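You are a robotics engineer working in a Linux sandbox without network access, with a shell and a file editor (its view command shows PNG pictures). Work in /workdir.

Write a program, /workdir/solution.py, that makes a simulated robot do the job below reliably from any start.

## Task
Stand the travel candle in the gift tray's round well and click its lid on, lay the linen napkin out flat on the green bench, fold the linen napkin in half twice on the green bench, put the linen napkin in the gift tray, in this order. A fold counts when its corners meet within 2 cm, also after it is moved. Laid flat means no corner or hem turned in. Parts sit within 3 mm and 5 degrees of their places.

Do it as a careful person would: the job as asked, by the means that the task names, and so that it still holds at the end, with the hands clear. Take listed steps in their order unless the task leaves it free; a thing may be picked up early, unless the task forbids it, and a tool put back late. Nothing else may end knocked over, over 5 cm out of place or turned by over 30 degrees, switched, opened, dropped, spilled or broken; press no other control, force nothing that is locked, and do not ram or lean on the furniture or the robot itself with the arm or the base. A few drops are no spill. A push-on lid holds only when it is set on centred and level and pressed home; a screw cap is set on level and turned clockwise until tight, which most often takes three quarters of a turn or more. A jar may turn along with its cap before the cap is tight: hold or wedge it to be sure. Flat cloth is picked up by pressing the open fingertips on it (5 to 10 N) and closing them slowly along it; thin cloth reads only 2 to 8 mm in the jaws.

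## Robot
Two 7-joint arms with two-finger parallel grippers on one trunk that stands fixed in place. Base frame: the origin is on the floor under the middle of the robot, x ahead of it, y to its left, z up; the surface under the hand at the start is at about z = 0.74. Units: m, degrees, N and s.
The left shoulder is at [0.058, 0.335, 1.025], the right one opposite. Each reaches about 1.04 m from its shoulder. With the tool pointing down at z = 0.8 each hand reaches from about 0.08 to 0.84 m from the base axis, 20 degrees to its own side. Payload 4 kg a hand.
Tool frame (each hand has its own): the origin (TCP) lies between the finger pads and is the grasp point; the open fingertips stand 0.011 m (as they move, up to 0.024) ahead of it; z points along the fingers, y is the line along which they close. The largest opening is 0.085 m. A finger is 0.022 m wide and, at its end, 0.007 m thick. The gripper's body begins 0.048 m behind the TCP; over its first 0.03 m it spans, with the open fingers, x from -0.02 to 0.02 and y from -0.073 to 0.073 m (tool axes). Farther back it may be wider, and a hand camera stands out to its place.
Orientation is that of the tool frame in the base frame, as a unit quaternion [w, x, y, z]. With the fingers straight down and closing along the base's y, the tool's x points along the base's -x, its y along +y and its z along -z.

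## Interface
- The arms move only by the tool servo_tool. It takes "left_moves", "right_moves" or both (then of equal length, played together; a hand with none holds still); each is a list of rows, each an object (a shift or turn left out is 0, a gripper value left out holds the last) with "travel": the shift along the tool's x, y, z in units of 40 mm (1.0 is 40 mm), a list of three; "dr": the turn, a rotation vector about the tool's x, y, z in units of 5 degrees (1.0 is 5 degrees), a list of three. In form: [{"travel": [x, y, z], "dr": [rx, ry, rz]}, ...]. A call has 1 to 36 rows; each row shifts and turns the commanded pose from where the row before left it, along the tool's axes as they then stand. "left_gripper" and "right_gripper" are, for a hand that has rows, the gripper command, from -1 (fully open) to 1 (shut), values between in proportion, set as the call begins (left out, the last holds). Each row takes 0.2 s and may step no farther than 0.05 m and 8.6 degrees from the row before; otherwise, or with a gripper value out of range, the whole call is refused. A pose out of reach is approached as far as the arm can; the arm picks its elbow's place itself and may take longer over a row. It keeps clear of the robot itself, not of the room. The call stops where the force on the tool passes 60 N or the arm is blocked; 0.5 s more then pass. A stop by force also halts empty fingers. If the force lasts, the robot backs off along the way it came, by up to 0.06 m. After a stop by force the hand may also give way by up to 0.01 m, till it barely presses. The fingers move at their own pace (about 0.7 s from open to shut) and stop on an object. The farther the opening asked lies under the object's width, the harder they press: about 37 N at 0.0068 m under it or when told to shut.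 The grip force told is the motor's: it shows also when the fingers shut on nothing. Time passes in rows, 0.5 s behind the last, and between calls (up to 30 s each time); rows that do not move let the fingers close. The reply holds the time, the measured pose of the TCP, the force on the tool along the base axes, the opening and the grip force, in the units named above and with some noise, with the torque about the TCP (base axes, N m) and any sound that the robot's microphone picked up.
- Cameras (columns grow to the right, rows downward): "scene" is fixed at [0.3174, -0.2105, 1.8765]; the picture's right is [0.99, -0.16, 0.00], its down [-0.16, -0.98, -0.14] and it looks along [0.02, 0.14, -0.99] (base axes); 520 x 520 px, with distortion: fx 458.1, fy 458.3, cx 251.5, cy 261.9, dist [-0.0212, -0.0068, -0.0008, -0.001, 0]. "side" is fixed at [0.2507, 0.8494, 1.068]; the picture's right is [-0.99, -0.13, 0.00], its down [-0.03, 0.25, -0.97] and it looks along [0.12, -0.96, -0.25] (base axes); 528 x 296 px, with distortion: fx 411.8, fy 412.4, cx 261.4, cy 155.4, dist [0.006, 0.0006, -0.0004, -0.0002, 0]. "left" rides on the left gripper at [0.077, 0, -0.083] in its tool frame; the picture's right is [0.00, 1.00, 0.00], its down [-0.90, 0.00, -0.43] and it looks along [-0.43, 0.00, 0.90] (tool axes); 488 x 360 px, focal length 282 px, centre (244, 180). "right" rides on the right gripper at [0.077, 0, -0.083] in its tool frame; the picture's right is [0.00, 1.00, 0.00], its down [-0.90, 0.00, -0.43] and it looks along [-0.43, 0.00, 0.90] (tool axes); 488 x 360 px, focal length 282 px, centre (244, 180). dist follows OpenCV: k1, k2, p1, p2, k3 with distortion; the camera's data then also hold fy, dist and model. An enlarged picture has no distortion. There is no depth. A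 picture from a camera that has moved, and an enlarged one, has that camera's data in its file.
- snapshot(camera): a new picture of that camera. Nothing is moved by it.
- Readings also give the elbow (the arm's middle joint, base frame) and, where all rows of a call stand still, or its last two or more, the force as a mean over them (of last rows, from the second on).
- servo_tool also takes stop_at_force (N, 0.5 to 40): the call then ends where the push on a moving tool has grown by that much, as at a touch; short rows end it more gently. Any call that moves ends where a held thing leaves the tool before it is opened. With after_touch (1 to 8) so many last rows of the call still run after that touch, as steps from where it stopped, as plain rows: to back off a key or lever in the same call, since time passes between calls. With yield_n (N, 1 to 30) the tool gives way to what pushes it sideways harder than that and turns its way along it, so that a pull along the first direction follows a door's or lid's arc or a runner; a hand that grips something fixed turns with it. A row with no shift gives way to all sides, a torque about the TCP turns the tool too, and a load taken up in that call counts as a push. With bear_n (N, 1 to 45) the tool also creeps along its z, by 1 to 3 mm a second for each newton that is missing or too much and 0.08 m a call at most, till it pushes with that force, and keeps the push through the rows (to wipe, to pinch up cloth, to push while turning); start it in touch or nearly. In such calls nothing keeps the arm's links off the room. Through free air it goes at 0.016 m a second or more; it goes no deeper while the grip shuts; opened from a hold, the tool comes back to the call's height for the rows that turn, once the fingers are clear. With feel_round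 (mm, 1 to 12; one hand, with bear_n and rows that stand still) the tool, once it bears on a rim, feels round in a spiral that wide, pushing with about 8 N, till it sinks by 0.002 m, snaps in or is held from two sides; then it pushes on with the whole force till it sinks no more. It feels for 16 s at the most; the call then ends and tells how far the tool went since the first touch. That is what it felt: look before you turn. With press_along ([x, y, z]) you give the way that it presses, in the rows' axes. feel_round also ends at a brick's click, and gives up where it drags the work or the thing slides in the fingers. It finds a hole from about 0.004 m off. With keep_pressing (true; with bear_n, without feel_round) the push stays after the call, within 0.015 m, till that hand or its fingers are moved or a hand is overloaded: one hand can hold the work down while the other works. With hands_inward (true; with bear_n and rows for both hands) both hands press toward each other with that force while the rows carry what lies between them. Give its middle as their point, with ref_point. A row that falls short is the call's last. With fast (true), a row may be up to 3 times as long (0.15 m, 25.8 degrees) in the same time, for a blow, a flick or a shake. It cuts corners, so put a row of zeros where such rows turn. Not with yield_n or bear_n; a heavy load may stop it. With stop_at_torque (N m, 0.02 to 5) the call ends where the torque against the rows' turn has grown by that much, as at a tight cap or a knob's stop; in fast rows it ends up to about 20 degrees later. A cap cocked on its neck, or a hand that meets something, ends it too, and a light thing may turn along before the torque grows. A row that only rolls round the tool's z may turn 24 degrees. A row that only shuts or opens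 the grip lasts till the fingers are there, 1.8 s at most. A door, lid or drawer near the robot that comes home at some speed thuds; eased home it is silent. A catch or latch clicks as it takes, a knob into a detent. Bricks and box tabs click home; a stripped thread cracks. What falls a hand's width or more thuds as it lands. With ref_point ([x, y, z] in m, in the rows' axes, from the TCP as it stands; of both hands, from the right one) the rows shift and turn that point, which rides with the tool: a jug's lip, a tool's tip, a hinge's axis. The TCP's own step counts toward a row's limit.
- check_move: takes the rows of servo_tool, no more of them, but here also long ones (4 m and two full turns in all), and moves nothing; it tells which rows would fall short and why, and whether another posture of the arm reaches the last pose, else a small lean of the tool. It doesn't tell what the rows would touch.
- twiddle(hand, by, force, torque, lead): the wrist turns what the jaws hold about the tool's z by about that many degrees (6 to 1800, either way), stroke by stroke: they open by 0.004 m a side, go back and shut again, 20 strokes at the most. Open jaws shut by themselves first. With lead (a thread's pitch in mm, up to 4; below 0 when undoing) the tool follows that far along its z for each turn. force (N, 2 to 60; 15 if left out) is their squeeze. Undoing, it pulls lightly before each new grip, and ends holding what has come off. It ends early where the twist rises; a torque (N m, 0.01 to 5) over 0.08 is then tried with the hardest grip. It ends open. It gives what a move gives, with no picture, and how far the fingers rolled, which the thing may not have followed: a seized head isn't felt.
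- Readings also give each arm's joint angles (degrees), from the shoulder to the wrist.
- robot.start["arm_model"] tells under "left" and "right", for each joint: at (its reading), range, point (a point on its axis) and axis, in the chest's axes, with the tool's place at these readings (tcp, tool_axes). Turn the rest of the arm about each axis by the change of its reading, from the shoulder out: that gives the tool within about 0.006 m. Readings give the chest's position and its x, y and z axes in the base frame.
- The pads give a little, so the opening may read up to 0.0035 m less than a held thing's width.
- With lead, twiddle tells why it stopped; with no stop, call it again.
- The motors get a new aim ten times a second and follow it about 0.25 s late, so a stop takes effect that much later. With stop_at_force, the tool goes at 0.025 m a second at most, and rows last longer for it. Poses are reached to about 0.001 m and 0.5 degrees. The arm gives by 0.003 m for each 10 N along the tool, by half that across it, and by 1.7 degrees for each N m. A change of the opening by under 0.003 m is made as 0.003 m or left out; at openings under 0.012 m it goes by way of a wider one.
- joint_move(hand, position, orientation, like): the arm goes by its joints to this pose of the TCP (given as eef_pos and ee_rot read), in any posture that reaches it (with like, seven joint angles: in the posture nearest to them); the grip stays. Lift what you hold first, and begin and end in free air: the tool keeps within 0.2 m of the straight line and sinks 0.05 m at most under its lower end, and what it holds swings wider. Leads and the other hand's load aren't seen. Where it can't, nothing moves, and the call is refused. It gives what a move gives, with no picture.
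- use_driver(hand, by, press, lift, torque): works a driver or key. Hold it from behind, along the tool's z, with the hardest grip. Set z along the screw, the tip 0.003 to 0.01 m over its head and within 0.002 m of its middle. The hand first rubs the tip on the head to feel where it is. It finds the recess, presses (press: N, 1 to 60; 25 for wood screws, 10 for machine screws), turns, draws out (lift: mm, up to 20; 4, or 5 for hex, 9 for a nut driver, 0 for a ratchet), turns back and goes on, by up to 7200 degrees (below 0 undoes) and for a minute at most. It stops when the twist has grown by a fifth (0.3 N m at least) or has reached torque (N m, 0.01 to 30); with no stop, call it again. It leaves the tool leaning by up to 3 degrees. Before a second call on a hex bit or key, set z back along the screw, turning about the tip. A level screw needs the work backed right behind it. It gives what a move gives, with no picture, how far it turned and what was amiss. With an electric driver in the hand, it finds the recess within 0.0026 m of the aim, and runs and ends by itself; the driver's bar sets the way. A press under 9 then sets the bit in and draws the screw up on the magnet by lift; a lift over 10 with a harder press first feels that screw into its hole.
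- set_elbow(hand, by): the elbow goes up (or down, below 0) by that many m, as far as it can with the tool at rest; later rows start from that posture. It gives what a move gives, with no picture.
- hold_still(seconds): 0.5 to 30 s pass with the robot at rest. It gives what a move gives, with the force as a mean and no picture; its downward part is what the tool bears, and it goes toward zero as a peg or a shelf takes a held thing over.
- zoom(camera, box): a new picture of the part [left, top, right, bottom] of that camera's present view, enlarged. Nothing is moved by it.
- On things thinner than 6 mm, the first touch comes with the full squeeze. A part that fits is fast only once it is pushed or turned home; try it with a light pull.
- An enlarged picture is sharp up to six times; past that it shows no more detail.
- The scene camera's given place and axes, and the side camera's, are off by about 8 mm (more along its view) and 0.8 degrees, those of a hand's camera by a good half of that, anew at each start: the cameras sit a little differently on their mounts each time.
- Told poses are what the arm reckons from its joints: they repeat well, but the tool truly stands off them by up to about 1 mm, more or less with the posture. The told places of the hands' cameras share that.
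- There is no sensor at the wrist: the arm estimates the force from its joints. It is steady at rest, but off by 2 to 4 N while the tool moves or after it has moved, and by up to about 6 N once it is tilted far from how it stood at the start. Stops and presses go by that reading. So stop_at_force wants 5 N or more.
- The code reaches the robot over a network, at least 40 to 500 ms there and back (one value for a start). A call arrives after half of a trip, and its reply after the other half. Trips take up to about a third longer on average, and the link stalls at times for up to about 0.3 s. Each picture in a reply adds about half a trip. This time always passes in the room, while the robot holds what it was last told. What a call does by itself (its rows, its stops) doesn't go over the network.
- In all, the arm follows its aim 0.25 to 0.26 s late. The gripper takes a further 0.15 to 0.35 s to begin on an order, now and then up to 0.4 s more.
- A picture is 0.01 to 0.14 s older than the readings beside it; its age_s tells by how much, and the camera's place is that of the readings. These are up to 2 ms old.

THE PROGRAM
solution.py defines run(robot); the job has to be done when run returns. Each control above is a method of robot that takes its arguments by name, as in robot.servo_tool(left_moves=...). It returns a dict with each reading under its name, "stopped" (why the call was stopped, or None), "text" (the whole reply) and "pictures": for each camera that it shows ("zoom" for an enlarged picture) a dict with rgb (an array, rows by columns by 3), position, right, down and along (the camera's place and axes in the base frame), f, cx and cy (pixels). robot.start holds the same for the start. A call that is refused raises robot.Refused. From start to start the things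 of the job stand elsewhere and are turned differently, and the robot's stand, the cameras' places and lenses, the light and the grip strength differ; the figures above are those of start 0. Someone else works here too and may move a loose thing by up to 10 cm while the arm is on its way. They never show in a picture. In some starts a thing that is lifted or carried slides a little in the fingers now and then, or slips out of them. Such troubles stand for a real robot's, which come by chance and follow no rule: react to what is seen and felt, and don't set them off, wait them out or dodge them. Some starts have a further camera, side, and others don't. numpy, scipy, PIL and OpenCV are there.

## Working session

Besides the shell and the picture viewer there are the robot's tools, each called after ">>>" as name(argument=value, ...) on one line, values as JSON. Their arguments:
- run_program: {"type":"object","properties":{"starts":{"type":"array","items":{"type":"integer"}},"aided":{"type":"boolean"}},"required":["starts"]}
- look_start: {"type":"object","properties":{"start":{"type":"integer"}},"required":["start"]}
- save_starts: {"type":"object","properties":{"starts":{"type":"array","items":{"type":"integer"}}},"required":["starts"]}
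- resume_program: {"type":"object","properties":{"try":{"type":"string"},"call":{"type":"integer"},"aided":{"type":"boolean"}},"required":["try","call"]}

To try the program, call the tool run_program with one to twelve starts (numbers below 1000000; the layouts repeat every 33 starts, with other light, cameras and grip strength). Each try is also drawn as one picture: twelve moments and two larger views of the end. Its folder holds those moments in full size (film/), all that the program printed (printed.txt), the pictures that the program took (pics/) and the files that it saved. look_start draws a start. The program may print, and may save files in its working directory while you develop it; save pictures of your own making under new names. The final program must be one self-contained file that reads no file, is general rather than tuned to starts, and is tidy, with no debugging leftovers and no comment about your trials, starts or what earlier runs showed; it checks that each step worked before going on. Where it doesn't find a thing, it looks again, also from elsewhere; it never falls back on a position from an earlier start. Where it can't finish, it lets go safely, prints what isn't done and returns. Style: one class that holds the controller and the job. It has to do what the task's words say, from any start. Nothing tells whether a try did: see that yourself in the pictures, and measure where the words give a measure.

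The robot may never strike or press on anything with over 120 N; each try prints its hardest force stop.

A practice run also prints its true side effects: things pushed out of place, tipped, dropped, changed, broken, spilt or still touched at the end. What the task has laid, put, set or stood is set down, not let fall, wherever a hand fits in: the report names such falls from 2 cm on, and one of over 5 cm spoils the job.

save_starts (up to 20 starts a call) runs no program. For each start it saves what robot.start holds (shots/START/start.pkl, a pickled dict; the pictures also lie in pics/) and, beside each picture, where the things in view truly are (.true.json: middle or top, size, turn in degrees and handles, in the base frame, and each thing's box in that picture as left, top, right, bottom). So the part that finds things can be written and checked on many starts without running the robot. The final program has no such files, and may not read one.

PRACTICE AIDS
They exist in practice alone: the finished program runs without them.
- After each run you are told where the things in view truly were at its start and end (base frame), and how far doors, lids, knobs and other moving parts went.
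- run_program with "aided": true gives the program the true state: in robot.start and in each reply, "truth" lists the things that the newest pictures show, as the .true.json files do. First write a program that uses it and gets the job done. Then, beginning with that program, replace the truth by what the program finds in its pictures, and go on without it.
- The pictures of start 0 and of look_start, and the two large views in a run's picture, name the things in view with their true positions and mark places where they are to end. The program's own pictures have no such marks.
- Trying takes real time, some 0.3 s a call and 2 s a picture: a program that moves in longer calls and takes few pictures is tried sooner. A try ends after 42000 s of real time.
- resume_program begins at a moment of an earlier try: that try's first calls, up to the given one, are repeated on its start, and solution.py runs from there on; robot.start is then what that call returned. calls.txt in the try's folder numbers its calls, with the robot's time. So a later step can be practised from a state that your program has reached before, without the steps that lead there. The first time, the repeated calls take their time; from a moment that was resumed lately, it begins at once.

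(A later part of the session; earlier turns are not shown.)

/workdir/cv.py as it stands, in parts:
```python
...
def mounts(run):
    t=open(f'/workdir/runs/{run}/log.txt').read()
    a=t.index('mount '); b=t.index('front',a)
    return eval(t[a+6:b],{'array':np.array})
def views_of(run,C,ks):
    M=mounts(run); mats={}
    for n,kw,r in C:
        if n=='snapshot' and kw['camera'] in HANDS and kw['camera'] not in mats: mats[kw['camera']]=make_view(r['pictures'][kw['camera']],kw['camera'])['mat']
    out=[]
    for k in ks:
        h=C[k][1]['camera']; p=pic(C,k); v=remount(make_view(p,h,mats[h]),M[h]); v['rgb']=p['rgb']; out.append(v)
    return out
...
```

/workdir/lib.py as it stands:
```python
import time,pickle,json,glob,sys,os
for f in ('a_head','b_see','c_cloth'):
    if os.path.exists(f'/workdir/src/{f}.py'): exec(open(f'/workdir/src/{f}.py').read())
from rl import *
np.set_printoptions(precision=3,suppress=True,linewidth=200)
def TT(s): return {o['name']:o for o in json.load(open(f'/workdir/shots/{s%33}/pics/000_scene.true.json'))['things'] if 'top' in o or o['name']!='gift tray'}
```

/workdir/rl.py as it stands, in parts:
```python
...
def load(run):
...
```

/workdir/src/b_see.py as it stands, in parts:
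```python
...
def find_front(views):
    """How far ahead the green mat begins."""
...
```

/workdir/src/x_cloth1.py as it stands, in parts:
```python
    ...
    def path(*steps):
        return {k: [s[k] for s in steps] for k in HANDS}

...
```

```bash
cd /workdir && cat src/b_see.py src/c_cloth.py
```

```text
# ------------------------------------------------------------------------ pictures and masks

def blur(image, sigma):
    return cv2.GaussianBlur(np.asarray(image, np.float32), (0, 0), sigma)


def disc(radius):
    return cv2.getStructuringElement(cv2.MORPH_ELLIPSE, (2 * int(radius) + 1,) * 2)


def shrink(mask, radius):
    return cv2.erode(mask.astype(np.uint8), disc(radius)) > 0


def grow(mask, radius):
    return cv2.dilate(mask.astype(np.uint8), disc(radius)) > 0


def depth(mask):
    """How many cells deep each cell lies in the mask."""
    return cv2.distanceTransform(mask.astype(np.uint8), cv2.DIST_L2, 5)


def blobs(mask):
    """The mask's connected parts, the largest first."""
    _, labels, stats, _ = cv2.connectedComponentsWithStats(mask.astype(np.uint8))
    return [labels == k + 1 for k in np.argsort(-stats[1:, cv2.CC_STAT_AREA])[:12]]


def make_view(picture, hand, mat=None):
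    """A hand camera's picture with its geometry, and its colours relative to the bench's green mat."""
    told = np.array([picture['right'], picture['down'], picture['along']], float)
    view = {'hand': hand, 'told': (np.array(picture['position'], float), told), 'f': picture['f'],
            'centre': np.array([picture['cx'], picture['cy']]) - 0.5}
    soft = np.log(blur(picture['rgb'], 0.8) + 4)
    v, u = (np.indices(soft.shape[:2]) - view['centre'][::-1, None, None]) / view['f']
    view['clear'] = (v < 0.10) | (np.abs(u) < 0.25)
    if mat is None:
        green = (soft[..., 0] < soft[..., 1] - 0.1) & (soft[..., 2] < soft[..., 1] + 0.1) & (soft[..., 1] > 3.5)
        mat = np.median(soft[green & view['clear']], 0)
    log = soft - mat
    view.update(mat=mat, log=log, warm=log[..., 0] - log[..., 1], blue=log[..., 2] - log[..., 1])
    return remount(view, np.zeros(6))


def remount(view, error):
    """The view with its camera shifted and turned by error, in the camera's own axes."""
    at, told = view['told']
    return dict(view, at=at + error[:3] @ told, axes=Rotation.from_rotvec(error[3:]).as_matrix() @ told)


def project(view, points):
    """Pixel coordinates of base-frame points."""
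    d = (np.asarray(points, float) - view['at']) @ view['axes'].T
    return d[..., :2] / np.maximum(d[..., 2:], 1e-6) * view['f'] + view['centre']


def rays(view, pixels):
    """Base-frame directions through pixels."""
    d = (np.asarray(pixels, float) - view['centre']) / view['f']
    return np.concatenate([d, np.ones_like(d[..., :1])], -1) @ view['axes']


def on_plane(view, pixels, z):
    d = rays(view, pixels)
    return view['at'] + d * ((z - view['at'][2]) / d[..., 2:])


def sample(view, image, points):
    """The image's values at base-frame points, zero outside it."""
    uv = np.clip(project(view, points), -9, 9999).astype(np.float32)
    count = uv[..., 0].size
    rows = np.resize(uv.reshape(-1, 2), (-(-count // 512) * 512, 2)).reshape(-1, 512, 2)
    values = cv2.remap(np.asarray(image, np.float32), rows, None, cv2.INTER_LINEAR)
    return values.reshape(-1, *image.shape[2:])[:count].reshape(uv.shape[:-1] + image.shape[2:])


# ------------------------------------------------------------------------ camera calibration

def mat_texture(view, points):
    """The mat's mottling seen from above, and where the view shows it."""
    bare = view['clear'] & (np.abs(view['warm']) < 0.22) & (np.abs(view['blue']) < 0.2) & (view['log'][..., 1] > -0.6)
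    bare &= rays(view, np.indices(bare.shape)[::-1].transpose(1, 2, 0))[..., 2] < -0.55
    seen = shrink(grow(sample(view, bare, points) > 0.5, 3), 8)
    grey = sample(view, view['log'].mean(2), points) * seen
    band = blur(grey, 1.0) / (blur(seen, 1.0) + 1e-3) - blur(grey, 5) / (blur(seen, 5) + 1e-3)
    return (np.clip(band, -0.06, 0.06) * seen).astype(np.float32), seen


def mat_matches(views, points, reach, half=20):
    """Pixel pairs that show the same patch of the mat in two views."""
    maps = [mat_texture(v, points) for v in views]
    cell, wide, found = points[1, 0, 0] - points[0, 0, 0], half + reach, []
    for a, b in itertools.combinations(range(len(views)), 2):
        both = cv2.blur((maps[a][1] & maps[b][1]).astype(np.float32), (2 * half + 1,) * 2)
        here, there = [], []
        for i, j in itertools.product(*(range(wide, n - wide, half) for n in both.shape)):
            if both[i, j] < 0.85:
                continue
            area = maps[b][0][i - wide:i + wide + 1, j - wide:j + wide + 1]
            patch = maps[a][0][i - half:i + half + 1, j - half:j + half + 1]
            score = cv2.matchTemplate(area, patch, cv2.TM_CCOEFF_NORMED)
            p, q = np.unravel_index(score.argmax(), score.shape)
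            if score[p, q] > 0.5 and 0 < min(p, q) and max(p, q) < 2 * reach:
                low, high = score[[p - 1, p], [q, q - 1]], score[[p + 1, p], [q, q + 1]]
                shift = np.array([p, q]) - reach + (low - high) / (2 * (low + high) - 4 * score[p, q] - 1e-9)
                here.append(points[i, j])
                there.append(points[i, j] + np.append(shift * cell, 0))
        if here:
            found.append((a, b, project(views[a], here), project(views[b], there)))
    return found


def mount_errors(views):
    """How each hand's camera sits off its told place, from overlapping views of the mat."""
    spots = np.array([v['at'][:2] for v in views])
    points = grid(spots.min(0) - 0.25, spots.max(0) + 0.25, 0.0015, BENCH)
    spread, errors = np.tile([0.004] * 3 + [0.008] * 3, 2), np.zeros(12)

    def mounted(e):
        return [remount(v, (e * spread).reshape(2, 6)[HANDS.index(v['hand'])]) for v in views]

    def misfit(e, matches):
        m = mounted(e)
        gaps = [on_plane(m[a], p, BENCH) - on_plane(m[b], q, BENCH) for a, b, p, q in matches]
        return np.concatenate([g[:, :2].ravel() / 0.0006 for g in gaps] + [e])

    for reach in (14, 4):
        matches = mat_matches(mounted(errors), points, reach)
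        for scale in (8, 1):
            errors = least_squares(misfit, errors, args=(matches,), loss='cauchy', f_scale=scale).x
    return dict(zip(HANDS, (errors * spread).reshape(2, 6)))


# ------------------------------------------------------------ finding tray, candle and lid

def bench_map(views, points):
    """Which of the points are bare mat in some view, and which lie on the bench but are covered in all."""
    bare, seen = np.zeros((2,) + points.shape[:2], bool)
    for view in views:
        green = (view['warm'] < 0.2) & (np.abs(view['blue']) < 0.22) & (view['log'][..., 1] > -1.1)
        shown, green = np.moveaxis(sample(view, np.dstack([view['clear'], green]), points), -1, 0)
        seen |= shown > 0.99
        bare |= (shown > 0.99) & (green > 0.5)
    bare = shrink(grow(bare, 2), 2)
    bench = np.zeros(bare.shape, np.uint8)
    wide = [m for m in blobs(shrink(bare, 4)) if m.sum() > 2000]
    if wide:
        cv2.fillConvexPoly(bench, cv2.convexHull(cv2.findNonZero(np.any(wide, 0).astype(np.uint8))), 1)
    bench = grow(bench, 4)
    return bare & bench, seen & ~bare & bench


def find_front(views):
    """How far ahead the green mat begins."""
    points = grid((0.1, -0.3), (1.0, 0.3), CELL, BENCH)
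    light = np.any([sample(v, v['log'][..., 1] > -0.6, points) > 0.5 for v in views], 0)
    bare = (bench_map(views, points)[0] & light).mean(1) > 0.3
    if not bare.any():
        raise RuntimeError('the green bench is not in view')
    return points[bare.argmax(), 0, 0]


def outline_score(view, kind, centres, gap):
    """How well the edge of a round thing shows, were the middle of its top at each of the centres."""
    shape = ROUND[kind]
    out = np.array([np.append(toward(a), 0) for a in np.arange(0, 360, 7.5)])
    far = (out * (centres.reshape(-1, 3).mean(0) + shape['radius'] * out - view['at'])).sum(1) > 0
    edge = shape['radius'] * out - np.outer(far, [0, 0, shape['far_drop']])
    image = np.dstack([view['blue'] if kind == 'candle' else view['log'], np.ones(view['blue'].shape)])
    inner, outer = (sample(view, image, centres[..., None, :] + edge + s * gap * out) for s in (-1, 1))
    step = (inner - outer)[..., :-1]
    step = {'candle': step[..., 0], 'well': -step.mean(-1), 'lid': np.linalg.norm(step, axis=-1)}[kind]
    return (np.tanh(step / shape['contrast']) * (inner[..., -1] * outer[..., -1] > 0.99)).mean(-1)


def fit_round(view, kind, guess, reach, ways=((1, 0, 0), (0, 1, 0))):
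    """The middle of a round thing's top, sought along two ways from the guess, and how well it shows."""
    centre = np.array(guess, float)
    for span, cell, gap in ((reach, 0.001, 0.0016), (0.0016, 0.0002, 0.0008)):
        centres = centre + grid_around((0, 0), span, cell, 0)[..., :2] @ np.asarray(ways, float)
        score = outline_score(view, kind, centres, gap)
        centre = centres[np.unravel_index(score.argmax(), score.shape)]
    return centre, float(outline_score(view, kind, centre, 0.0016))


def has_colour(view, kind):
    """The pixels that have the pink of the wax or the gold, or glare, of the lid."""
    if kind == 'candle':
        return (view['warm'] > 0.42) & (view['blue'] > 0.16)
    light = view['log'][..., 1]
    return (view['warm'] > 0.22) & (view['blue'] < np.interp(light, [0.5, 0.8], [-0.2, -0.1])) | (light > 0.8)


def spot_round(view, kind, guess, reach):
    """The middle of the top of the candle, lid or well near the guess, or None."""
    top, score = fit_round(view, kind, guess, reach)
    top[:2] -= ROUND[kind]['bias'] * unit((top - view['at'])[:2])
    if kind == 'well':
        return top if score > 0.3 else None
    patch = grid_around((0, 0), 0.03, 0.001, 0)
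    radius, colour = np.linalg.norm(patch, axis=-1), sample(view, has_colour(view, kind), top + patch)
    alone = kind == 'lid' or colour[radius > 0.027].mean() < 0.12
    return top if score > 0.3 and colour[radius < 0.017].mean() > 0.85 and alone else None


def find_round(view, kind):
    """The middle of the top of the candle or the lid where it stands on the bench, or None."""
    points = grid_around(view['at'], 0.5, CELL, BENCH + ROUND[kind]['height'])
    deep = depth(bench_map([view], points)[1] & (sample(view, has_colour(view, kind), points) > 0.5)) * CELL
    peaks = (deep > 0.014) & (deep < 0.034) & (deep >= cv2.dilate(deep, disc(15)))
    tops = [spot_round(view, kind, points[blob].mean(0), 0.008) for blob in blobs(grow(peaks, 2))]
    return max((t for t in tops if t is not None), key=lambda t: outline_score(view, kind, t, 0.0016), default=None)


def find_tray(view):
    """The middle of the wood that shows on the bench and, if that is the whole tray, its long axis."""
    points = grid_around(view['at'], 0.6, CELL, TRAY_TOP)
    covered = bench_map([view], points)[1]
    wood = sample(view, (view['warm'] > 0.25) & (view['blue'] < -0.06), points) > 0.5
    for blob in blobs(shrink(covered, 5)):
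        if (blob & wood).sum() > max(0.6 * blob.sum(), 0.004 / CELL ** 2):
            box = cv2.minAreaRect((points[grow(blob, 5)][:, :2] * 1000).astype(np.float32))
            corners = cv2.boxPoints(box).astype(float) / 1000
            short, long = sorted(np.diff(corners[:3], axis=0), key=length)
            whole = np.abs([length(long), length(short)] - TRAY_SIZE).max() < 0.025
            return corners.mean(0), unit(long) if whole else None
    return None, None


# ---------------------------------------------------------------------- finding the napkin

def cross(a, b):
    return a[..., 0] * b[..., 1] - a[..., 1] * b[..., 0]


def trace(mask, points):
    """A mask's outline, counterclockwise, with a point every millimetre."""
    cells = max(cv2.findContours(mask.astype(np.uint8), cv2.RETR_EXTERNAL, cv2.CHAIN_APPROX_NONE)[0], key=len)[:, 0]
    line = gaussian_filter1d(points[cells[:, 1], cells[:, 0], :2], 1.2, axis=0, mode='wrap')
    line = line if cross(line, np.roll(line, -1, 0)).sum() > 0 else line[::-1]
    line = np.vstack([line, line[0]])
    run = np.append(0, np.cumsum(np.linalg.norm(np.diff(line, axis=0), axis=1)))
    return np.column_stack([np.interp(np.arange(0, run[-1], 0.001), run, c) for c in line.T])


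def find_napkin(views, points, free):
    """The napkin on the free points: its outline, where that is red, and whether all of it shows; or None."""
    bare, covered = bench_map(views, points)
    cell, covered = points[1, 0, 0] - points[0, 0, 0], covered & free
    linen = np.any([sample(v, v['clear'] & (v['warm'] > 0.2) & (np.abs(v['blue'] - 0.02) < 0.08), points) > 0.5
                    for v in views], 0)
    red = np.any([sample(v, v['clear'] & (v['warm'] > 0.55), points) > 0.5 for v in views], 0)
    parts = [b for b in blobs(shrink(covered, 4)) if (b & linen).sum() > max(0.4 * b.sum(), 0.004 / cell ** 2)
             and (b & red).sum() > 0.004 * b.sum()]
    if not parts:
        return None
    mask = grow(parts[0], 9) & grow(shrink(covered, 2), 3) & covered
    outline = trace(mask, points)
    return {'outline': outline, 'red': cKDTree(points[red & mask][:, :2]).query(outline)[0] < 0.006,
            'whole': bare[grow(mask, 3) & ~mask].mean() > 0.97}


def find_newcomer(before, after, points):
    """The outline of what has come into the tray between two views of it, or None."""
    change = np.abs(sample(after, after['warm'], points) - sample(before, before['warm'], points)) > 0.05
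    parts = blobs(shrink(grow(change & (sample(after, after['clear'], points) > 0.99), 2), 10))
    return trace(grow(parts[0], 12) & shrink(grow(change, 3), 3), points) if parts else None


def inner_angles(outline, reach):
    back, ahead = np.roll(outline, reach, 0) - outline, np.roll(outline, -reach, 0) - outline
    return np.degrees(np.arctan2(cross(ahead, back), (ahead * back).sum(1))) % 360


def vertex(outline, k, reach=30):
    """The outline at its point k: the place, the way inward, and how much it looks like a corner of the napkin."""
    sides = [np.take(outline, k + way * np.arange(6, reach + 6), 0, mode='wrap') for way in (1, -1)]
    middles, ways = [s.mean(0) for s in sides], [unit(s[-10:].mean(0) - s[:10].mean(0)) for s in sides]
    tip = middles[0] + ways[0] * cross(middles[1] - middles[0], ways[1]) / max(cross(*ways), 0.2)
    bent = max(np.abs(cross(s - m, w)).max() for s, m, w in zip(sides, middles, ways))
    blunt = np.linalg.norm(outline - tip, axis=1).min()
    angle = heading([ways[0] @ ways[1], cross(*ways)]) % 360
    return {'index': k, 'at': tip if blunt < 0.006 else outline[k], 'inward': toward(heading(ways[0]) + angle / 2),
            'angle': angle,
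            'square': 1 / (1 + ((angle - 90) / (15 if angle > 90 else 30)) ** 2 + ((blunt + 2 * bent) / 0.007) ** 2)}


def vertices(outline):
    angles = inner_angles(outline, 30)
    return [vertex(outline, k) for k in np.flatnonzero((angles < 150) & (angles == minimum_filter1d(angles, 30, mode='wrap')))]


def ranked_pairs(napkin, trailing, weights):
    """Pairs of points that likely lie on one hem, at best at its corners: (score, first, next), the best first.

    trailing tells for each point of the outline how far it lies behind the edge that was last held: what hung
    lowest is a true corner or hem, while the held edge may be a mere fold. weights tell how much that counts
    for the point that trails less and for the one that trails more.
    """
    outline = napkin['outline']
    jutting, notches = vertices(outline), np.clip(inner_angles(outline, 20) - 190, 0, None)
    plain = [dict(vertex(outline, k), square=0.0) for k in range(0, len(outline), 25)]
    pairs = []
    for a, b in itertools.chain(itertools.permutations(jutting, 2), itertools.product(jutting, plain),
                                itertools.product(plain, jutting)):
        between = (a['index'] + np.arange((b['index'] - a['index']) % len(outline))) % len(outline)
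        span, way, run = length(b['at'] - a['at']), unit(b['at'] - a['at']), len(between) / 1000
        if span < 0.17 or run > 0.45:
            continue
        straight = 1 / (1 + (np.abs(cross(outline[between] - a['at'], way)).max() / 0.02) ** 2)
        fitting = 1 / (1 + ((span - np.clip(span, 0.3, 0.34)) / 0.015) ** 2)
        limit = min(0.21 + 0.2 * straight, NAPKIN_SIDE + 0.013)
        behind = np.sort(np.clip(trailing[[a['index'], b['index']]], 0, 0.25))
        score = (1.4 * max(a['square'], b['square']) + 0.7 * min(a['square'], b['square']) + straight * (0.3 + fitting)
                 + 3 * min(run, limit) - 6 * max(run - limit, 0) - notches[between].sum() / 2500
                 + 0.8 * napkin['red'][between].mean() + behind @ weights)
        pairs.append((score, a, b))
    return sorted(pairs, key=lambda pair: -pair[0])


def inside(outline, points):
    """How far each point lies inside the outline."""
    distance, k = cKDTree(outline).query(points)
    along = np.roll(outline, -3, 0) - np.roll(outline, 3, 0)
    return distance * np.sign(cross(along[k], points - outline[k]))


def pinch_spot(outline, point, closing, opening):
    """The place nearest to a point at which both fingertips stand on the cloth, and how far off that is."""
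    spots = grid_around(point, 0.06, CELL, 0)[..., :2].reshape(-1, 2)
    margin = np.minimum(*(inside(outline, spots + s * (opening / 2 + 0.0035) * closing) for s in (1, -1)))
    off = np.linalg.norm(spots - point, axis=1) + 5 * np.clip(0.007 - margin, 0, None)
    return spots[off.argmin()], off.min()


def frame(outline):
    """The corners of the smallest rectangle round the outline, counterclockwise from the near left one."""
    box = cv2.boxPoints(cv2.minAreaRect((outline * 1000).astype(np.float32))).astype(float) / 1000
    return np.array(sorted(box, key=lambda c: (heading(c - box.mean(0)) - 90) % 360))


def sides(box):
    """The rectangle's short and long side."""
    return np.sort(np.linalg.norm(box[:2] - box[1:3], axis=1))


def hollow(outline):
    """How far the outline stays behind the rectangle round it, at the worst place."""
    box = frame(outline)
    rim = np.linspace(box, np.roll(box, -1, 0), 40).reshape(-1, 1, 2)
    return np.linalg.norm(rim - outline, axis=2).min(1).max()


def flaws(outline):
    """Where the outline stays behind the whole napkin's square: (point of the square, point of the outline)."""
    box = frame(outline)
    for k in (1, 3):
        lack = NAPKIN_SIDE - length(box[k] - box[0])
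        if lack > 0.01:
            way = unit(box[k] - box[0])
            box = box + lack * np.outer(np.sign((box - box.mean(0)) @ way), way)
    rim = np.linspace(box, np.roll(box, -1, 0), 40).reshape(-1, 2)
    lacks, nearest = cKDTree(outline).query(rim)
    found = []
    while lacks.max() > 0.0085 and len(found) < 8:
        k = lacks.argmax()
        found.append((rim[k], outline[nearest[k]]))
        lacks[np.linalg.norm(rim - rim[k], axis=1) < 0.06] = 0
    return found


def area(outline):
    return cross(outline, np.roll(outline, -1, 0)).sum() / 2


def is_folded(outline, folds):
    """Whether the outline is that of the napkin neatly folded so many times; 0 for the napkin laid flat."""
    off = sides(frame(outline)) - NAPKIN_SIDE / np.array([[1, 1], [2, 1], [2, 2]][folds])
    return off.min() > -SHORTFALL[folds] and off.max() < 0.009 and hollow(outline) < HOLLOW[folds]
```

```bash
cd /workdir && cat src/dev.py src/x_cloth7.py src/x_run.py h.py fake.py sm.sh lg.sh; cat sn.py st.py
```

```text
# ---------------------------------------------------------------- development wrapper
import pickle as _pickle, time as _time, traceback as _tb, builtins as _bi


class _Logged:
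    def __init__(self, robot):
        self._r, self.start, self.Refused, self.n = robot, robot.start, robot.Refused, 0
        self.log = open('log.txt', 'w', buffering=1)
        self.dump = open('calls.pkl', 'wb')
        self.truth = robot.start.get('truth')
        self._save('start', {}, robot.start)

    def _save(self, name, kw, r):
        r = dict(r)
        r['pictures'] = {c: dict(p, rgb=cv2.imencode('.png', p['rgb'])[1]) for c, p in r.get('pictures', {}).items()}
        _pickle.dump((name, kw, r), self.dump); self.dump.flush()

    def __getattr__(self, name):
        def call(**kw):
            t = _time.time()
            r = getattr(self._r, name)(**kw)
            self.n += 1
            self._save(name, kw, r)
            if r.get('truth') and r.get('pictures'): self.truth = r['truth']
            args = {k: (len(v) if k.endswith('moves') else np.round(v, 3).tolist() if not isinstance(v, (str, bool)) else v) for k, v in kw.items()}
            s = f'#{self.n} {name} {args} real {_time.time() - t:.0f}'
            if 'time_s' in r:
                s += f" t={r['time_s']}"
                for h in ('left', 'right'):
                    if h + '_moves' in kw or kw.get('hand') == h:
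                        s += f" | {h[0]} {r[h + '_eef_pos']} F{r[h + '_wrist_force']} w{r[h + '_width']} g{r[h + '_grasp_force']}"
                extra = [l for l in r['text'].split('\n') if not l.startswith(('time_s', 'left_', 'right_', 'chest', 'left joints', 'right joints'))]
                if extra: s += ' || ' + ' / '.join(extra)
            elif name == 'check_move':
                s += ' ' + r['text']
            elif r.get('truth'):
                for o in r['truth']:
                    if o['name'] == 'linen napkin': s += f" nap {o['own_corners']} open {o['lies_open']} top {o['top_z']}"
                    elif o['name'].startswith('travel') and getattr(self, 'parts', True): s += f" {o['name'][-3:]} {o['centre']} tilt {o['tilt']}"
            self.log.write(s + '\n')
            return r
        return call

    def thing(self, name):
        for o in self.truth or []:
            if o['name'] == name: return o


_LOG = []


def note(*a):
    s = ' '.join(str(np.round(x, 4).tolist()) if isinstance(x, (np.ndarray, np.floating, float)) else str(x) for x in a)
    if _LOG: _LOG[0].write('    ' + s + '\n')
    else: _bi.print('    ' + s)


_run = run


def run(robot):
    r = _Logged(robot)
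    _LOG[:] = [r.log]
    try:
        _run(r)
    except Exception:
        note(_tb.format_exc())
        print(_tb.format_exc()[-400:])


PATIENCE = 800
# start: classic, bite, tilt, hang
PLAN = {0.4353: (1, .024, 1.1, 1), 0.4464: (1, .030, 1.1, 0), 0.4232: (1, .024, 1.3, 0), 0.4693: (1, .030, 1.3, 1),
        0.444: (1, .027, 1.1, 1), 0.4962: (1, .024, 1.1, 0),
        0.5208: (0, .024, 1.1, 1), 0.5195: (0, .030, 1.1, 1), 0.5181: (0, .024, 1.3, 0), 0.5386: (0, .030, 1.3, 0),
        0.5009: (0, .027, 1.1, 0), 0.5104: (0, .024, 1.3, 1)}


def run(robot):
    job = GiftPacker(robot)
    job.classic, job.bite, job.tilt, job.hang = PLAN.get(robot.start['left_eef_pos'][0], PLAN[0.4353])
    job.repeat = True
    job.calibrate()
    note('mount', job.mount, 'front', job.front)
    job.locate_tray()
    job.stand_candle()
    job.close_candle()
    robot.parts = False
    note('VARIANT', job.classic, job.bite, job.tilt, job.hang, 'tray', job.tray, job.tray_axis)
    job.pack_napkin()

def run(robot):
    job = GiftPacker(robot)
    job.calibrate()
    note('mount', job.mount, 'front', job.front)
    job.locate_tray()
    note('well', job.well, job.compartment, job.tray_axis)
    job.stand_candle()
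    job.close_candle()
    job.go({h: job.rest_pose(h) for h in HANDS}, WIDEST)
    job.look('left'); job.look('right')
import sys; sys.path.insert(0,'/workdir')
from cv import *
from st import groups
from fake import G,Fake,load
J=G['GiftPacker']
def outl(run,i): return pickle.load(open(f'ds/{run}.pkl','rb'))[i]['napkin']
def rect(c,a,b,t=0):
    pts=grid_around(c,.3,.0015,0); d=pts[...,:2]-c; o=trace((abs(d@toward(t))<a/2)&(abs(d@toward(t+90))<b/2),pts); return {'outline':o,'red':np.zeros(len(o),bool),'whole':True}
FRONT=float(sys.argv[1]); TY=float(sys.argv[2]); X=max(FRONT+.205,.525); Y=max(TY+.336,0)
def cal(s): s.front=FRONT; s.well=np.array([FRONT+.08,TY]); s.tray=s.well+[.111,0]; s.tray_axis=np.array([-1.,0])
J.calibrate=cal
for n in ('locate_tray','stand_candle','close_candle'): setattr(J,n,lambda s:None)
J.see_napkin=lambda s:seq.pop(0); J.look=lambda s,h:None; J.report=lambda *a:None
G['find_newcomer']=lambda *a:rect((FRONT+.224,TY),.17,.17)['outline']
o=Fake.servo_tool
def st_(s,**k):
    r=o(s,**k)
    for h in HANDS: r[h+'_width']=max(r[h+'_width'],0.004)
    ps={h:job_at(r,h) for h in HANDS}
    if V: print({a.replace('_moves','').replace('_gripper','G'):(len(b) if 'moves' in a else round(b,2)) for a,b in k.items()},*[np.round(ps[h],3) for h in HANDS if h+'_moves' in k],'gap %.3f'%gap(*[arm_balls(h,ps[h]) for h in HANDS]))
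    return r
def job_at(r,h):
    j=J.__new__(J); j.now=r; return j.at(h)
Fake.servo_tool=st_
st=load('008_start2')[0][2]
for x,V in ((0.4353,int(sys.argv[3])==1),(0.5181,int(sys.argv[3])==0)):
    st=dict(st,left_eef_pos=[x,.2,1.0],right_eef_pos=[.45,-.2,1.0]); print('=====',x)
    seq=([outl('008_start28',0),outl('012_start27',2)] if not V else [])+[outl('013_start5',7),outl('013_start5',7),outl('013_start5',7),rect((X,Y),.336,.336),rect((X+.085 if x<.5 else max(FRONT+.115,.48),Y),.168,.336,3),rect((X+.085 if x<.5 else max(FRONT+.115,.48),Y-.085),.17,.17,3)]
    try: G['_run'](Fake(st))
    except IndexError: print('end')
# dry run: replays a recorded run's pictures with a perfect robot, to catch coding errors
import sys,pickle,numpy as np
from rl import *
from scipy.spatial.transform import Rotation
src=open('solution.py').read(); G={}; exec(src,G)
class Fake:
    Refused=type('Refused',(Exception,),{})
    def __init__(s,start): s.start=start; s.r=dict(start); s.r['pictures']={}; s.r['stopped']=None; s.r['text']=''
    def _fix(s,h):
        p=np.array(s.r[h+'_eef_pos']); q=s.r[h+'_ee_rot']; R=Rotation.from_quat(q[1:]+q[:1]).as_matrix()
        sd=G['SIDE'][h]; yaw=G['heading'](-R[:2,0]); az=G['heading'](p-G['SHOULDER'][h])
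        s.r[h+'_joint angles']=[0]*6+[G['wrap'](sd*(az-yaw)+180)]
    def servo_tool(s,**k):
        s.r=dict(s.r)
        for h in ('left','right'):
            if h+'_moves' in k:
                p=np.array(s.r[h+'_eef_pos']); q=s.r[h+'_ee_rot']; R=Rotation.from_quat(q[1:]+q[:1])
                rows=k[h+'_moves']; assert len(rows)<=36
                for m in rows[:len(rows)//3+1 if 'stop_at_force' in k else 99]:
                    assert np.linalg.norm(m['travel'])*.04<=.05*(3 if k.get('fast') else 1) and np.linalg.norm(m['dr'])*5<=8.6*(3 if k.get('fast') else 1),m
                    p=p+R.apply(np.array(m['travel'])*.04); R=R*Rotation.from_rotvec(np.array(m['dr'])*5,degrees=True)
                x,y,z,w=R.as_quat(); s.r[h+'_eef_pos']=p.tolist(); s.r[h+'_ee_rot']=[w,x,y,z]; s._fix(h)
                if h+'_gripper' in k: s.r[h+'_width']=max(0.002,(1-k[h+'_gripper'])/2*.085)
        return s.r
    def joint_move(s,hand,position,orientation,like):
        s.r=dict(s.r); s.r[hand+'_eef_pos']=position; s.r[hand+'_ee_rot']=list(orientation); s._fix(hand); return s.r
    def snapshot(s,camera): return s.r
#!/bin/bash
# sm.sh runs... : stage summary
for r in "$@"; do echo "== $r"; sed -n '/VARIANT/,$p' /workdir/runs/$r/log.txt | awk '/^#/{n=$1} /^    (VARIANT|IRON|FLIP|LOOSE|TRY|EMPTY|STATE|half|CHOICE|LOST|FLAT|FOLD|DONE|MISS|TRAY|FIX|DRAW|PROBE|MOVED|W |Runtime)/{sub(/^ +/,""); printf "%s%s ", ($1=="STATE"||$1=="TRAY")?"\n " n " ":"", substr($0,1,130)}' | sed -e 's/\(0\.[0-9][0-9][0-9][0-9]\)[0-9]*/\1/g; s/STATE //g; s/array//g; s/CHOICE [^ ]* [^ ]*/C/g; s/ 0\./ ./g; s/  */ /g; s/ tray [^;]*//; s/np.True_/T/; s/np.False_/F/; s/, /,/g; s/ \[\]//; s/FOLDS 0//'; echo; done
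#!/bin/bash
# lg.sh run from to : compact log
sed -e 's/ nap \[\[.*top [0-9.]*//' -e 's/servo_tool //' -e "s/'//g" -e 's/_moves//g' -e 's/the force on the tool changed by as much as was asked.*/FORCE/' /workdir/runs/$1/log.txt | awk -v a=${2:-0} -v b=${3:-9999} '/^#/{n=substr($1,2)+0} n>=a && n<=b' | cut -c1-${4:-210}
import sys
from cv import *
# sn.py cols w run:fromtag:totag[:crop] : the working snapshots (not the SEE ones) between two marks
from st import groups
items=[]
for a in sys.argv[3:]:
    run,t0,t1=a.split(':')[:3]; C=load(run); see={k for g in groups(run,C) for k in g}
    lo=mark(run,t0)[0]; hi=([n for n in mark(run,t1) if n>lo]+[len(C)-1])[0]
    for k in range(lo,hi+1):
        if C[k][0]=='snapshot' and k not in see and C[k][1]['camera'] in HANDS:
            h=C[k][1]['camera']; r=C[k][2]; b=C[k-1][2]
            if b.get(h+'_eef_pos',[0,0,2])[2]>1.02: continue
            im=pic(C,k)['rgb']; im=np.clip(im*(230/np.percentile(im,99.5)),0,255).astype(np.uint8)
            if a.count(':')>2: im=im[70:300,100:388]
            items.append((f"{run.split('start')[1]}#{k} w{b.get(h+'_width',0)*1e3:.1f} z{b.get(h+'_eef_pos',[0,0,0])[2]*1e3-740:.0f}",im))
sheet(items,int(sys.argv[1]),int(sys.argv[2]))
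from cv import *
# st.py cols width runs... : all napkin looks of the runs
def groups(run,C):
    out=[]
    for word in ('SEE','TAIL'):
        for n in mark(run,word):
            ks=[k for k in range(n,max(n-6,0),-1) if C[k][0]=='snapshot' and C[k][1]['camera'] in HANDS][:2 if word=='SEE' else 1]
            out.append(ks[::-1])
    return sorted(out)
if __name__=='__main__':
    items=[]
    for a in sys.argv[3:]:
        run,_,sl=a.partition(':'); C=load(run); G=groups(run,C)
        if sl: G=eval('G['+sl.replace('-',':',1).replace('m','-')+']')
        items+=[draw(run,C,g) for g in G]
    sheet(items,int(sys.argv[1]),int(sys.argv[2]))
```

```bash
cd /workdir && cat rl.py cv.py; ls runs | tail -14; python - <<'E'
import json
t=json.load(open('shots/2/pics/000_scene.true.json')) if __import__('os').path.exists('shots/2/pics/000_scene.true.json') else None
print(t)
E
ls shots/2 shots/2/*
```

```text
import pickle, cv2, numpy as np
def load(run):
    out=[]
    with open(f'runs/{run}/calls.pkl','rb') as f:
        while True:
            try: n,kw,r=pickle.load(f)
            except EOFError: break
            for p in r.get('pictures',{}).values(): p['rgb']=cv2.imdecode(p['rgb'],1)
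            out.append((n,kw,r))
    return out
def thing(r,name):
    for o in r.get('truth') or []:
        if o['name']==name: return o
from lib import *
from mv import sheet,pic,mark
import ast
def mounts(run):
    t=open(f'/workdir/runs/{run}/log.txt').read()
    a=t.index('mount '); b=t.index('front',a)
    return eval(t[a+6:b],{'array':np.array})
def views_of(run,C,ks):
    M=mounts(run); mats={}
    for n,kw,r in C:
        if n=='snapshot' and kw['camera'] in HANDS and kw['camera'] not in mats: mats[kw['camera']]=make_view(r['pictures'][kw['camera']],kw['camera'])['mat']
    out=[]
    for k in ks:
        h=C[k][1]['camera']; p=pic(C,k); v=remount(make_view(p,h,mats[h]),M[h]); v['rgb']=p['rgb']; out.append(v)
    return out
def topview(views,mid,span=0.22,cell=0.001,z=0.742):
    pts=grid_around(mid,span,cell,z); acc=0;w=0
    for v in views:
        d=pts-v['at']; wt=sample(v,v['clear'],pts)*(-d[...,2]/np.linalg.norm(d,axis=-1))**120+1e-30*sample(v,np.ones(v['clear'].shape),pts)
        acc=acc+sample(v,v['rgb'],pts)*wt[...,None]; w=w+wt
    im=(acc/(w[...,None]+1e-40))[::-1,::-1]; im=np.clip(im*200/np.percentile(im,99),0,255).astype(np.uint8).copy()
    return im,lambda p:(int(round((mid[1]+span-p[1])/cell)),int(round((mid[0]+span-p[0])/cell)))
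def feet(im,px,at,R,op,h,ok=True):
    tip=at+R[:,2]*tip_ahead(op)
    for sg in (-1,1):
        c=tip+sg*R[:,1]*(op/2+0.0035)
        cv2.polylines(im,[np.array([px(c+a*0.011*R[:,0]+d*0.0035*R[:,1]) for a,d in ((1,1),(1,-1),(-1,-1),(-1,1))])],True,(255,0,0) if not ok else (255,255,0) if h=='left' else (0,255,0),2)
def napkin_of(run,C,ks,views,mid):
    pts=grid_around(mid,0.4,0.0015,0.742); free=np.ones(pts.shape[:2],bool)
    t=open(f'/workdir/runs/{run}/log.txt').read(); ls=[l for l in t.split('\n') if ' well ' in l and ' at ' in l]
    if ls:
        w=np.array(eval(ls[-1].split('well')[1])); free=(np.abs(pts[...,:2]-w-[0.111,0])-TRAY_SIZE/2).max(-1)>0.012
    return find_napkin(views,pts,free)
def draw(run,C,ks,span=0.22,cell=0.001,marks=True):
    views=views_of(run,C,ks); T=None
    for k in ks:
        T=thing(C[k][2],'linen napkin') or T
    mid=np.array(T['centre'][:2]) if T else np.mean([on_plane(v,v['centre'],0.74)[:2] for v in views],0)
    f=napkin_of(run,C,ks,views,mid)
    if f: mid=(f['outline'].min(0)+f['outline'].max(0))/2
    im,px=topview(views,mid,span,cell); tag=''
    if f and marks:
        o,whole=f['outline'],f['whole']
        for p in o[::4]: cv2.circle(im,px(p),0,(0,255,255) if whole else (255,0,255),-1)
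        for v in vertices(o): cv2.putText(im,f"{v['angle']:.0f}/{v['square']:.1f}"[:].replace('/0.','/.'),px(v['at']-0.015*v['inward']+[0,.02]),0,.35,(255,255,255),1)
        b=frame(o); tag=f' {length(b[1]-b[0]):.3f}x{length(b[2]-b[1]):.3f} h{hollow(o)*1000:.0f}'
        if callable(marks): tag+=marks(f,im,px)
        else:
            for k in range(ks[-1]+1,len(C)):
                n,kw,r=C[k]
                if n=='snapshot': break
                if 'bear_n' in kw and any(kw.get(h+'_gripper')==1 for h in HANDS):
                    for h in HANDS:
                        if kw.get(h+'_gripper')==1:
                            b=C[k-1][2]; q=b[h+'_ee_rot']; R=Rotation.from_quat(q[1:]+q[:1]).as_matrix(); op=b[h+'_width']
                            feet(im,px,np.array(b[h+'_eef_pos']),R,op,h,r[h+'_width']>0.0005); tag+=f" {r[h+'_width']*1e3:.1f}"
                    break
    if T:
        for i,c in enumerate(T['own_corners']): cv2.circle(im,px(c),3,(0,0,255),1); cv2.putText(im,str(i),(px(c)[0]+4,px(c)[1]+4),0,.4,(0,0,255),1)
    return (f'{run.split("start")[1]}#{ks[0]}'+tag,im)
if __name__=='__main__':
    items=[]
    for a in sys.argv[3:]:
        run,ks=a.split(':'); C=load(run)
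        for g in ks.split('/'): items.append(draw(run,C,list(map(int,g.split(',')))))
    sheet(items,int(sys.argv[1]),int(sys.argv[2]))
013_start8
013_start9
014_start10
014_start11
014_start12
014_start13
014_start14
014_start15
014_start16
014_start17
014_start18
014_start19
014_start20
014_start21
{'time_s': 0.0, 'things': [{'name': 'travel candle', 'centre': [0.353, 0.21, 0.76], 'size': [0.049, 0.049, 0.04], 'yaw': 171.0, 'tilt': 0, 'foot_top_z': [0.74, 0.78], 'box': [117, 353, 145, 377]}, {'name': 'travel candle lid', 'centre': [0.355, 0.299, 0.746], 'size': [0.054, 0.054, 0.012], 'yaw': 153.0, 'tilt': 0, 'foot_top_z': [0.74, 0.752], 'box': [86, 381, 113, 407]}, {'name': 'linen napkin', 'centre': [0.499, 0.081, 0.761], 'corners': [[0.395, 0.136, 0.758], [0.439, 0.006, 0.741], [0.621, 0.055, 0.744], [0.62, 0.16, 0.741]], 'top_z': 0.803, 'own_corners': [[0.392, 0.116, 0.741], [0.439, 0.006, 0.741], [0.476, -0.009, 0.757], [0.62, 0.16, 0.741]], 'lies_open': 0.26, 'box': [76, 227, 181, 327]}, {'name': 'green bench', 'top': [0.544, -0.15, 0.74], 'size': [1.42, 0.68], 'yaw': -90.0}, {'name': 'gift tray', 'top': [0.432, -0.485, 0.745], 'size': [0.21, 0.216], 'yaw': -90.0}, {'name': 'gift tray', 'centre': [0.399, -0.485, 0.752], 'size': [0.222, 0.294, 0.024], 'yaw': -90.0, 'tilt': 0, 'foot_top_z': [0.74, 0.764], 'box': [276, 72, 435, 222]}]}
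shots/2/start.pkl

shots/2:
pics
start.pkl

shots/2/pics:
000_left.json
000_left.png
000_left.true.json
000_right.json
000_right.png
000_right.true.json
000_scene.json
000_scene.png
000_scene.true.json
000_side.json
000_side.png
000_side.true.json
```

```bash
cd /workdir && cat lib.py | head -20; cat > t3.py <<'E'
from cv import *
import sys,json,glob
for run in sys.argv[1:]:
    C=load(run); M=mounts(run)
    ks=[k for k,(n,kw,r) in enumerate(C) if n=='snapshot'][:10]
    V=views_of(run,C,ks)
    s=run.split('start')[1]
    T=json.load(open(f'shots/{int(s)%33}/pics/000_scene.true.json'))['things']
    b=[t for t in T if t['name']=='green bench'][0]
    tr=[t for t in T if t['name']=='gift tray' and 'top' in t]
    print(run,'est %.4f'%find_front(V),'true %.4f'%(b['top'][0]-b['size'][1]/2), b['size'], b['top'], tr and tr[0]['top'])
E
python t3.py 014_start1{0,1,2,3,4,5,6} 013_start{0,1,2,4}
```

```text
import time,pickle,json,glob,sys,os
for f in ('a_head','b_see','c_cloth'):
    if os.path.exists(f'/workdir/src/{f}.py'): exec(open(f'/workdir/src/{f}.py').read())
from rl import *
np.set_printoptions(precision=3,suppress=True,linewidth=200)
def TT(s): return {o['name']:o for o in json.load(open(f'/workdir/shots/{s%33}/pics/000_scene.true.json'))['things'] if 'top' in o or o['name']!='gift tray'}
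014_start10 est 0.3560 true 0.3540 [1.42, 0.68] [0.694, -0.2, 0.74] [0.582, -0.535, 0.745]
014_start11 est 0.3080 true 0.3040 [1.42, 0.68] [0.644, -0.1, 0.74] [0.532, -0.435, 0.745]
014_start12 est 0.2080 true 0.2040 [1.42, 0.68] [0.544, -0.05, 0.74] [0.432, -0.385, 0.745]
014_start13 est 0.2580 true 0.2540 [1.42, 0.68] [0.594, -0.1, 0.74] [0.482, -0.435, 0.745]
014_start14 est 0.4080 true 0.4040 [1.42, 0.68] [0.744, -0.05, 0.74] [0.632, -0.385, 0.745]
014_start15 est 0.2560 true 0.2540 [1.42, 0.68] [0.594, -0.2, 0.74] [0.482, -0.535, 0.745]
014_start16 est 0.4100 true 0.4040 [1.42, 0.68] [0.744, -0.15, 0.74] [0.632, -0.485, 0.745]
013_start0 est 0.2580 true 0.2540 [1.42, 0.68] [0.594, -0.1, 0.74] [0.482, -0.435, 0.745]
013_start1 est 0.4580 true 0.4540 [1.42, 0.68] [0.794, 0.0, 0.74] [0.682, -0.335, 0.745]
013_start2 est 0.2080 true 0.2040 [1.42, 0.68] [0.544, -0.15, 0.74] [0.432, -0.485, 0.745]
013_start4 est 0.2080 true 0.2040 [1.42, 0.68] [0.544, -0.1, 0.74] [0.432, -0.435, 0.745]
```

```bash
cd /workdir && cp solution.py old/solution_pre015.py && cat > solution.py <<'E'
import time
def run(robot):
    print('begin', time.time())
    for _ in range(4):
        robot.hold_still(seconds=3)
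    print('end', time.time())
E
```

```text
(no output)
```

>>> run_program(starts=[0], aided=true)

```text
start 0: the program ran to its end; ended at 15 s after 4 calls; force stops 0; side effects: none; picture: runs/015_start0/film.png
truly, at the start (base frame, m): travel candle middle [0.363, 0.326, 0.76], turned 180.0 degrees; travel candle lid middle [0.359, 0.156, 0.746], turned 144.0 degrees; linen napkin middle [0.574, 0.155, 0.767], its own corners [[0.489, 0.206, 0.744], [0.516, 0.095, 0.741], [0.524, 0.097, 0.741], [0.669, 0.235, 0.741]], 20% lying open; green bench top [0.594, -0.1, 0.74], turned -90.0 degrees; gift tray top [0.482, -0.435, 0.745], turned -90.0 degrees
truly, at the end (base frame, m): travel candle middle [0.363, 0.326, 0.76], turned 180.0 degrees; travel candle lid middle [0.359, 0.156, 0.746], turned 144.0 degrees; linen napkin middle [0.574, 0.155, 0.767], its own corners [[0.489, 0.206, 0.744], [0.516, 0.095, 0.741], [0.524, 0.097, 0.741], [0.669, 0.235, 0.741]], 20% lying open; green bench top [0.594, -0.1, 0.74], turned -90.0 degrees; gift tray top [0.482, -0.435, 0.745], turned -90.0 degrees
begin 1798726590.3077765
end 1798726617.7592008
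```

>>> run_program(starts=[1], aided=true)

```text
start 1: the program ran to its end; ended at 14 s after 4 calls; force stops 0; side effects: none; picture: runs/016_start1/film.png
truly, at the start (base frame, m): travel candle middle [0.522, 0.379, 0.76], turned 34.0 degrees; travel candle lid middle [0.527, 0.218, 0.746], turned 74.0 degrees; linen napkin middle [0.778, 0.262, 0.762], its own corners [[0.669, 0.28, 0.746], [0.752, 0.202, 0.741], [0.735, 0.193, 0.748], [0.864, 0.356, 0.741]], 24% lying open; green bench top [0.794, 0.0, 0.74], turned -90.0 degrees; gift tray top [0.682, -0.335, 0.745], turned -90.0 degrees; gift tray middle [0.649, -0.335, 0.752], turned -90.0 degrees
truly, at the end (base frame, m): travel candle middle [0.522, 0.379, 0.76], turned 34.0 degrees; travel candle lid middle [0.527, 0.218, 0.746], turned 74.0 degrees; linen napkin middle [0.778, 0.262, 0.762], its own corners [[0.669, 0.28, 0.746], [0.752, 0.202, 0.741], [0.735, 0.193, 0.748], [0.864, 0.356, 0.741]], 24% lying open; green bench top [0.794, 0.0, 0.74], turned -90.0 degrees; gift tray top [0.682, -0.335, 0.745], turned -90.0 degrees; gift tray middle [0.649, -0.335, 0.752], turned -90.0 degrees
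begin 1798726666.520775
end 1798726692.0519176
```

```bash
cd /workdir && cp old/solution_pre015.py solution.py && python - <<'E'
import re,glob
import numpy as np
rows=[]
for f in sorted(glob.glob('runs/01[234]_*/log.txt')):
    L=open(f).read().split('\n')
    for i,l in enumerate(L):
        if re.match(r'    W 0\.\d+ 0\.\d+$',l):
            seq=[];lost=False
            for m in L[i-2:i+12]:
                if m.startswith('    LOST'): lost=True;break
                if m.startswith('    SEE') or m.startswith('    EMPTY'): break
                g=re.findall(r' w([\d.]+) g([\d.]+)',m)
                if len(g)==2 and 'gripper\': -' not in m: seq.append([(float(a)*1e3,float(b)) for a,b in g])
            rows.append((f.split('/')[1],lost,seq[:6]))
print(len(rows),sum(r[1] for r in rows))
for r in [r for r in rows if r[1]][:22]+[r for r in rows if not r[1]][:10]:
    print(r[0],r[1],' | '.join(' '.join('%.1f/%.0f'%s[h] for s in r[2]) for h in (0,1)))
E
```

```text
335 17
012_start0 True 2.0/37 2.0/37 2.0/36 2.0/37 | 3.2/5 3.2/5 3.2/5 0.0/12
012_start10 True 3.5/4 3.5/4 3.2/3 2.0/0 0.0/19 | 2.5/4 2.5/4 2.5/4 2.5/4 2.5/4
012_start19 True 2.0/34 2.0/34 2.0/34 | 1.7/0 1.7/1 0.0/29
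012_start24 True 7.5/24 7.5/23 8.0/25 8.0/24 8.0/24 | 2.7/5 2.7/5 2.5/4 0.8/0 0.0/23
012_start7 True 3.0/5 3.0/4 3.0/4 3.0/4 | 2.7/3 2.7/3 2.3/3 0.0/16
013_start26 True 4.7/4 4.7/4 4.3/3 0.0/17 | 2.5/4 2.5/4 2.5/4 2.5/4
013_start26 True 2.8/4 2.8/3 2.5/3 | 2.5/2 2.5/2 0.0/17
013_start27 True 4.0/5 4.0/5 3.2/4 | 5.3/4 5.3/4 0.0/26
013_start4 True 2.5/13 2.5/13 2.2/14 2.2/13 | 1.4/7 1.4/6 1.1/6 0.0/0
013_start7 True 2.7/2 2.7/3 0.8/20 0.0/17 | 2.7/21 2.7/21 1.9/21 1.9/21
013_start9 True 0.9/40 0.9/40 0.3/38 | 2.1/28 2.1/28 2.1/27
014_start10 True 3.5/7 3.5/8 2.0/3 0.5/0 | 2.5/9 2.5/9 2.5/8 2.5/8
014_start13 True 2.8/4 2.8/4 2.4/4 0.7/0 0.0/21 | 2.4/9 2.4/10 2.4/9 2.4/10 2.4/10
014_start13 True 2.4/10 2.4/10 2.1/10 2.1/10 | 2.8/4 2.8/4 2.4/3 0.0/22
014_start13 True 2.1/27 2.1/27 2.1/27 2.1/27 | 1.8/8 1.8/8 1.0/8 0.0/0
014_start14 True 7.3/4 7.3/5 0.0/25 | 3.2/7 3.2/6 1.9/38
014_start15 True 2.4/3 2.4/4 2.4/3 0.0/17 | 2.4/6 2.4/6 2.4/6 2.4/6
012_start0 False 4.8/9 4.8/9 2.4/36 2.4/37 2.4/37 2.4/37 | 2.0/37 2.0/37 1.5/36 1.5/37 1.5/37 1.5/37
012_start0 False 2.0/13 2.0/14 2.0/13 2.0/13 2.0/13 2.0/13 | 2.8/12 2.8/12 2.8/12 2.8/12 2.8/12 2.8/12
012_start0 False 2.4/4 2.4/4 2.0/36 2.0/37 2.0/37 2.0/36 | 2.8/15 2.8/15 2.4/15 2.4/15 2.4/15 2.4/14
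012_start0 False 2.4/8 2.4/8 2.4/8 2.4/8 2.4/8 2.4/8 | 2.0/37 2.0/37 2.0/36 2.0/37 2.0/36 2.0/37
012_start0 False 2.0/37 2.0/37 2.0/37 2.0/37 2.0/37 2.0/37 | 2.0/14 2.0/15 2.0/14 2.0/15 2.0/15 2.0/15
012_start0 False 2.8/4 2.8/5 2.0/36 2.0/37 2.0/36 2.0/37 | 2.4/10 2.4/11 2.0/11 2.0/11 2.0/10 2.0/11
012_start0 False 3.2/37 3.2/37 3.2/37 3.2/37 3.2/37 3.2/37 | 2.0/32 2.0/32 2.0/32 2.0/32 2.0/33 2.0/32
012_start1 False 1.5/25 1.5/25 1.5/24 1.5/25 1.5/25 1.5/25 | 4.8/4 4.8/3 2.7/26 2.7/25 2.7/25 2.7/25
012_start1 False 4.4/8 4.4/8 2.4/2 2.4/3 2.4/3 2.4/2 | 2.4/8 2.4/9 2.4/9 2.4/9 2.4/9 2.4/9
012_start1 False 3.2/6 3.2/6 2.4/4 2.4/4 2.4/4 2.4/4 | 2.4/6 2.4/6 2.4/6 2.4/6 2.4/6 2.4/6
```

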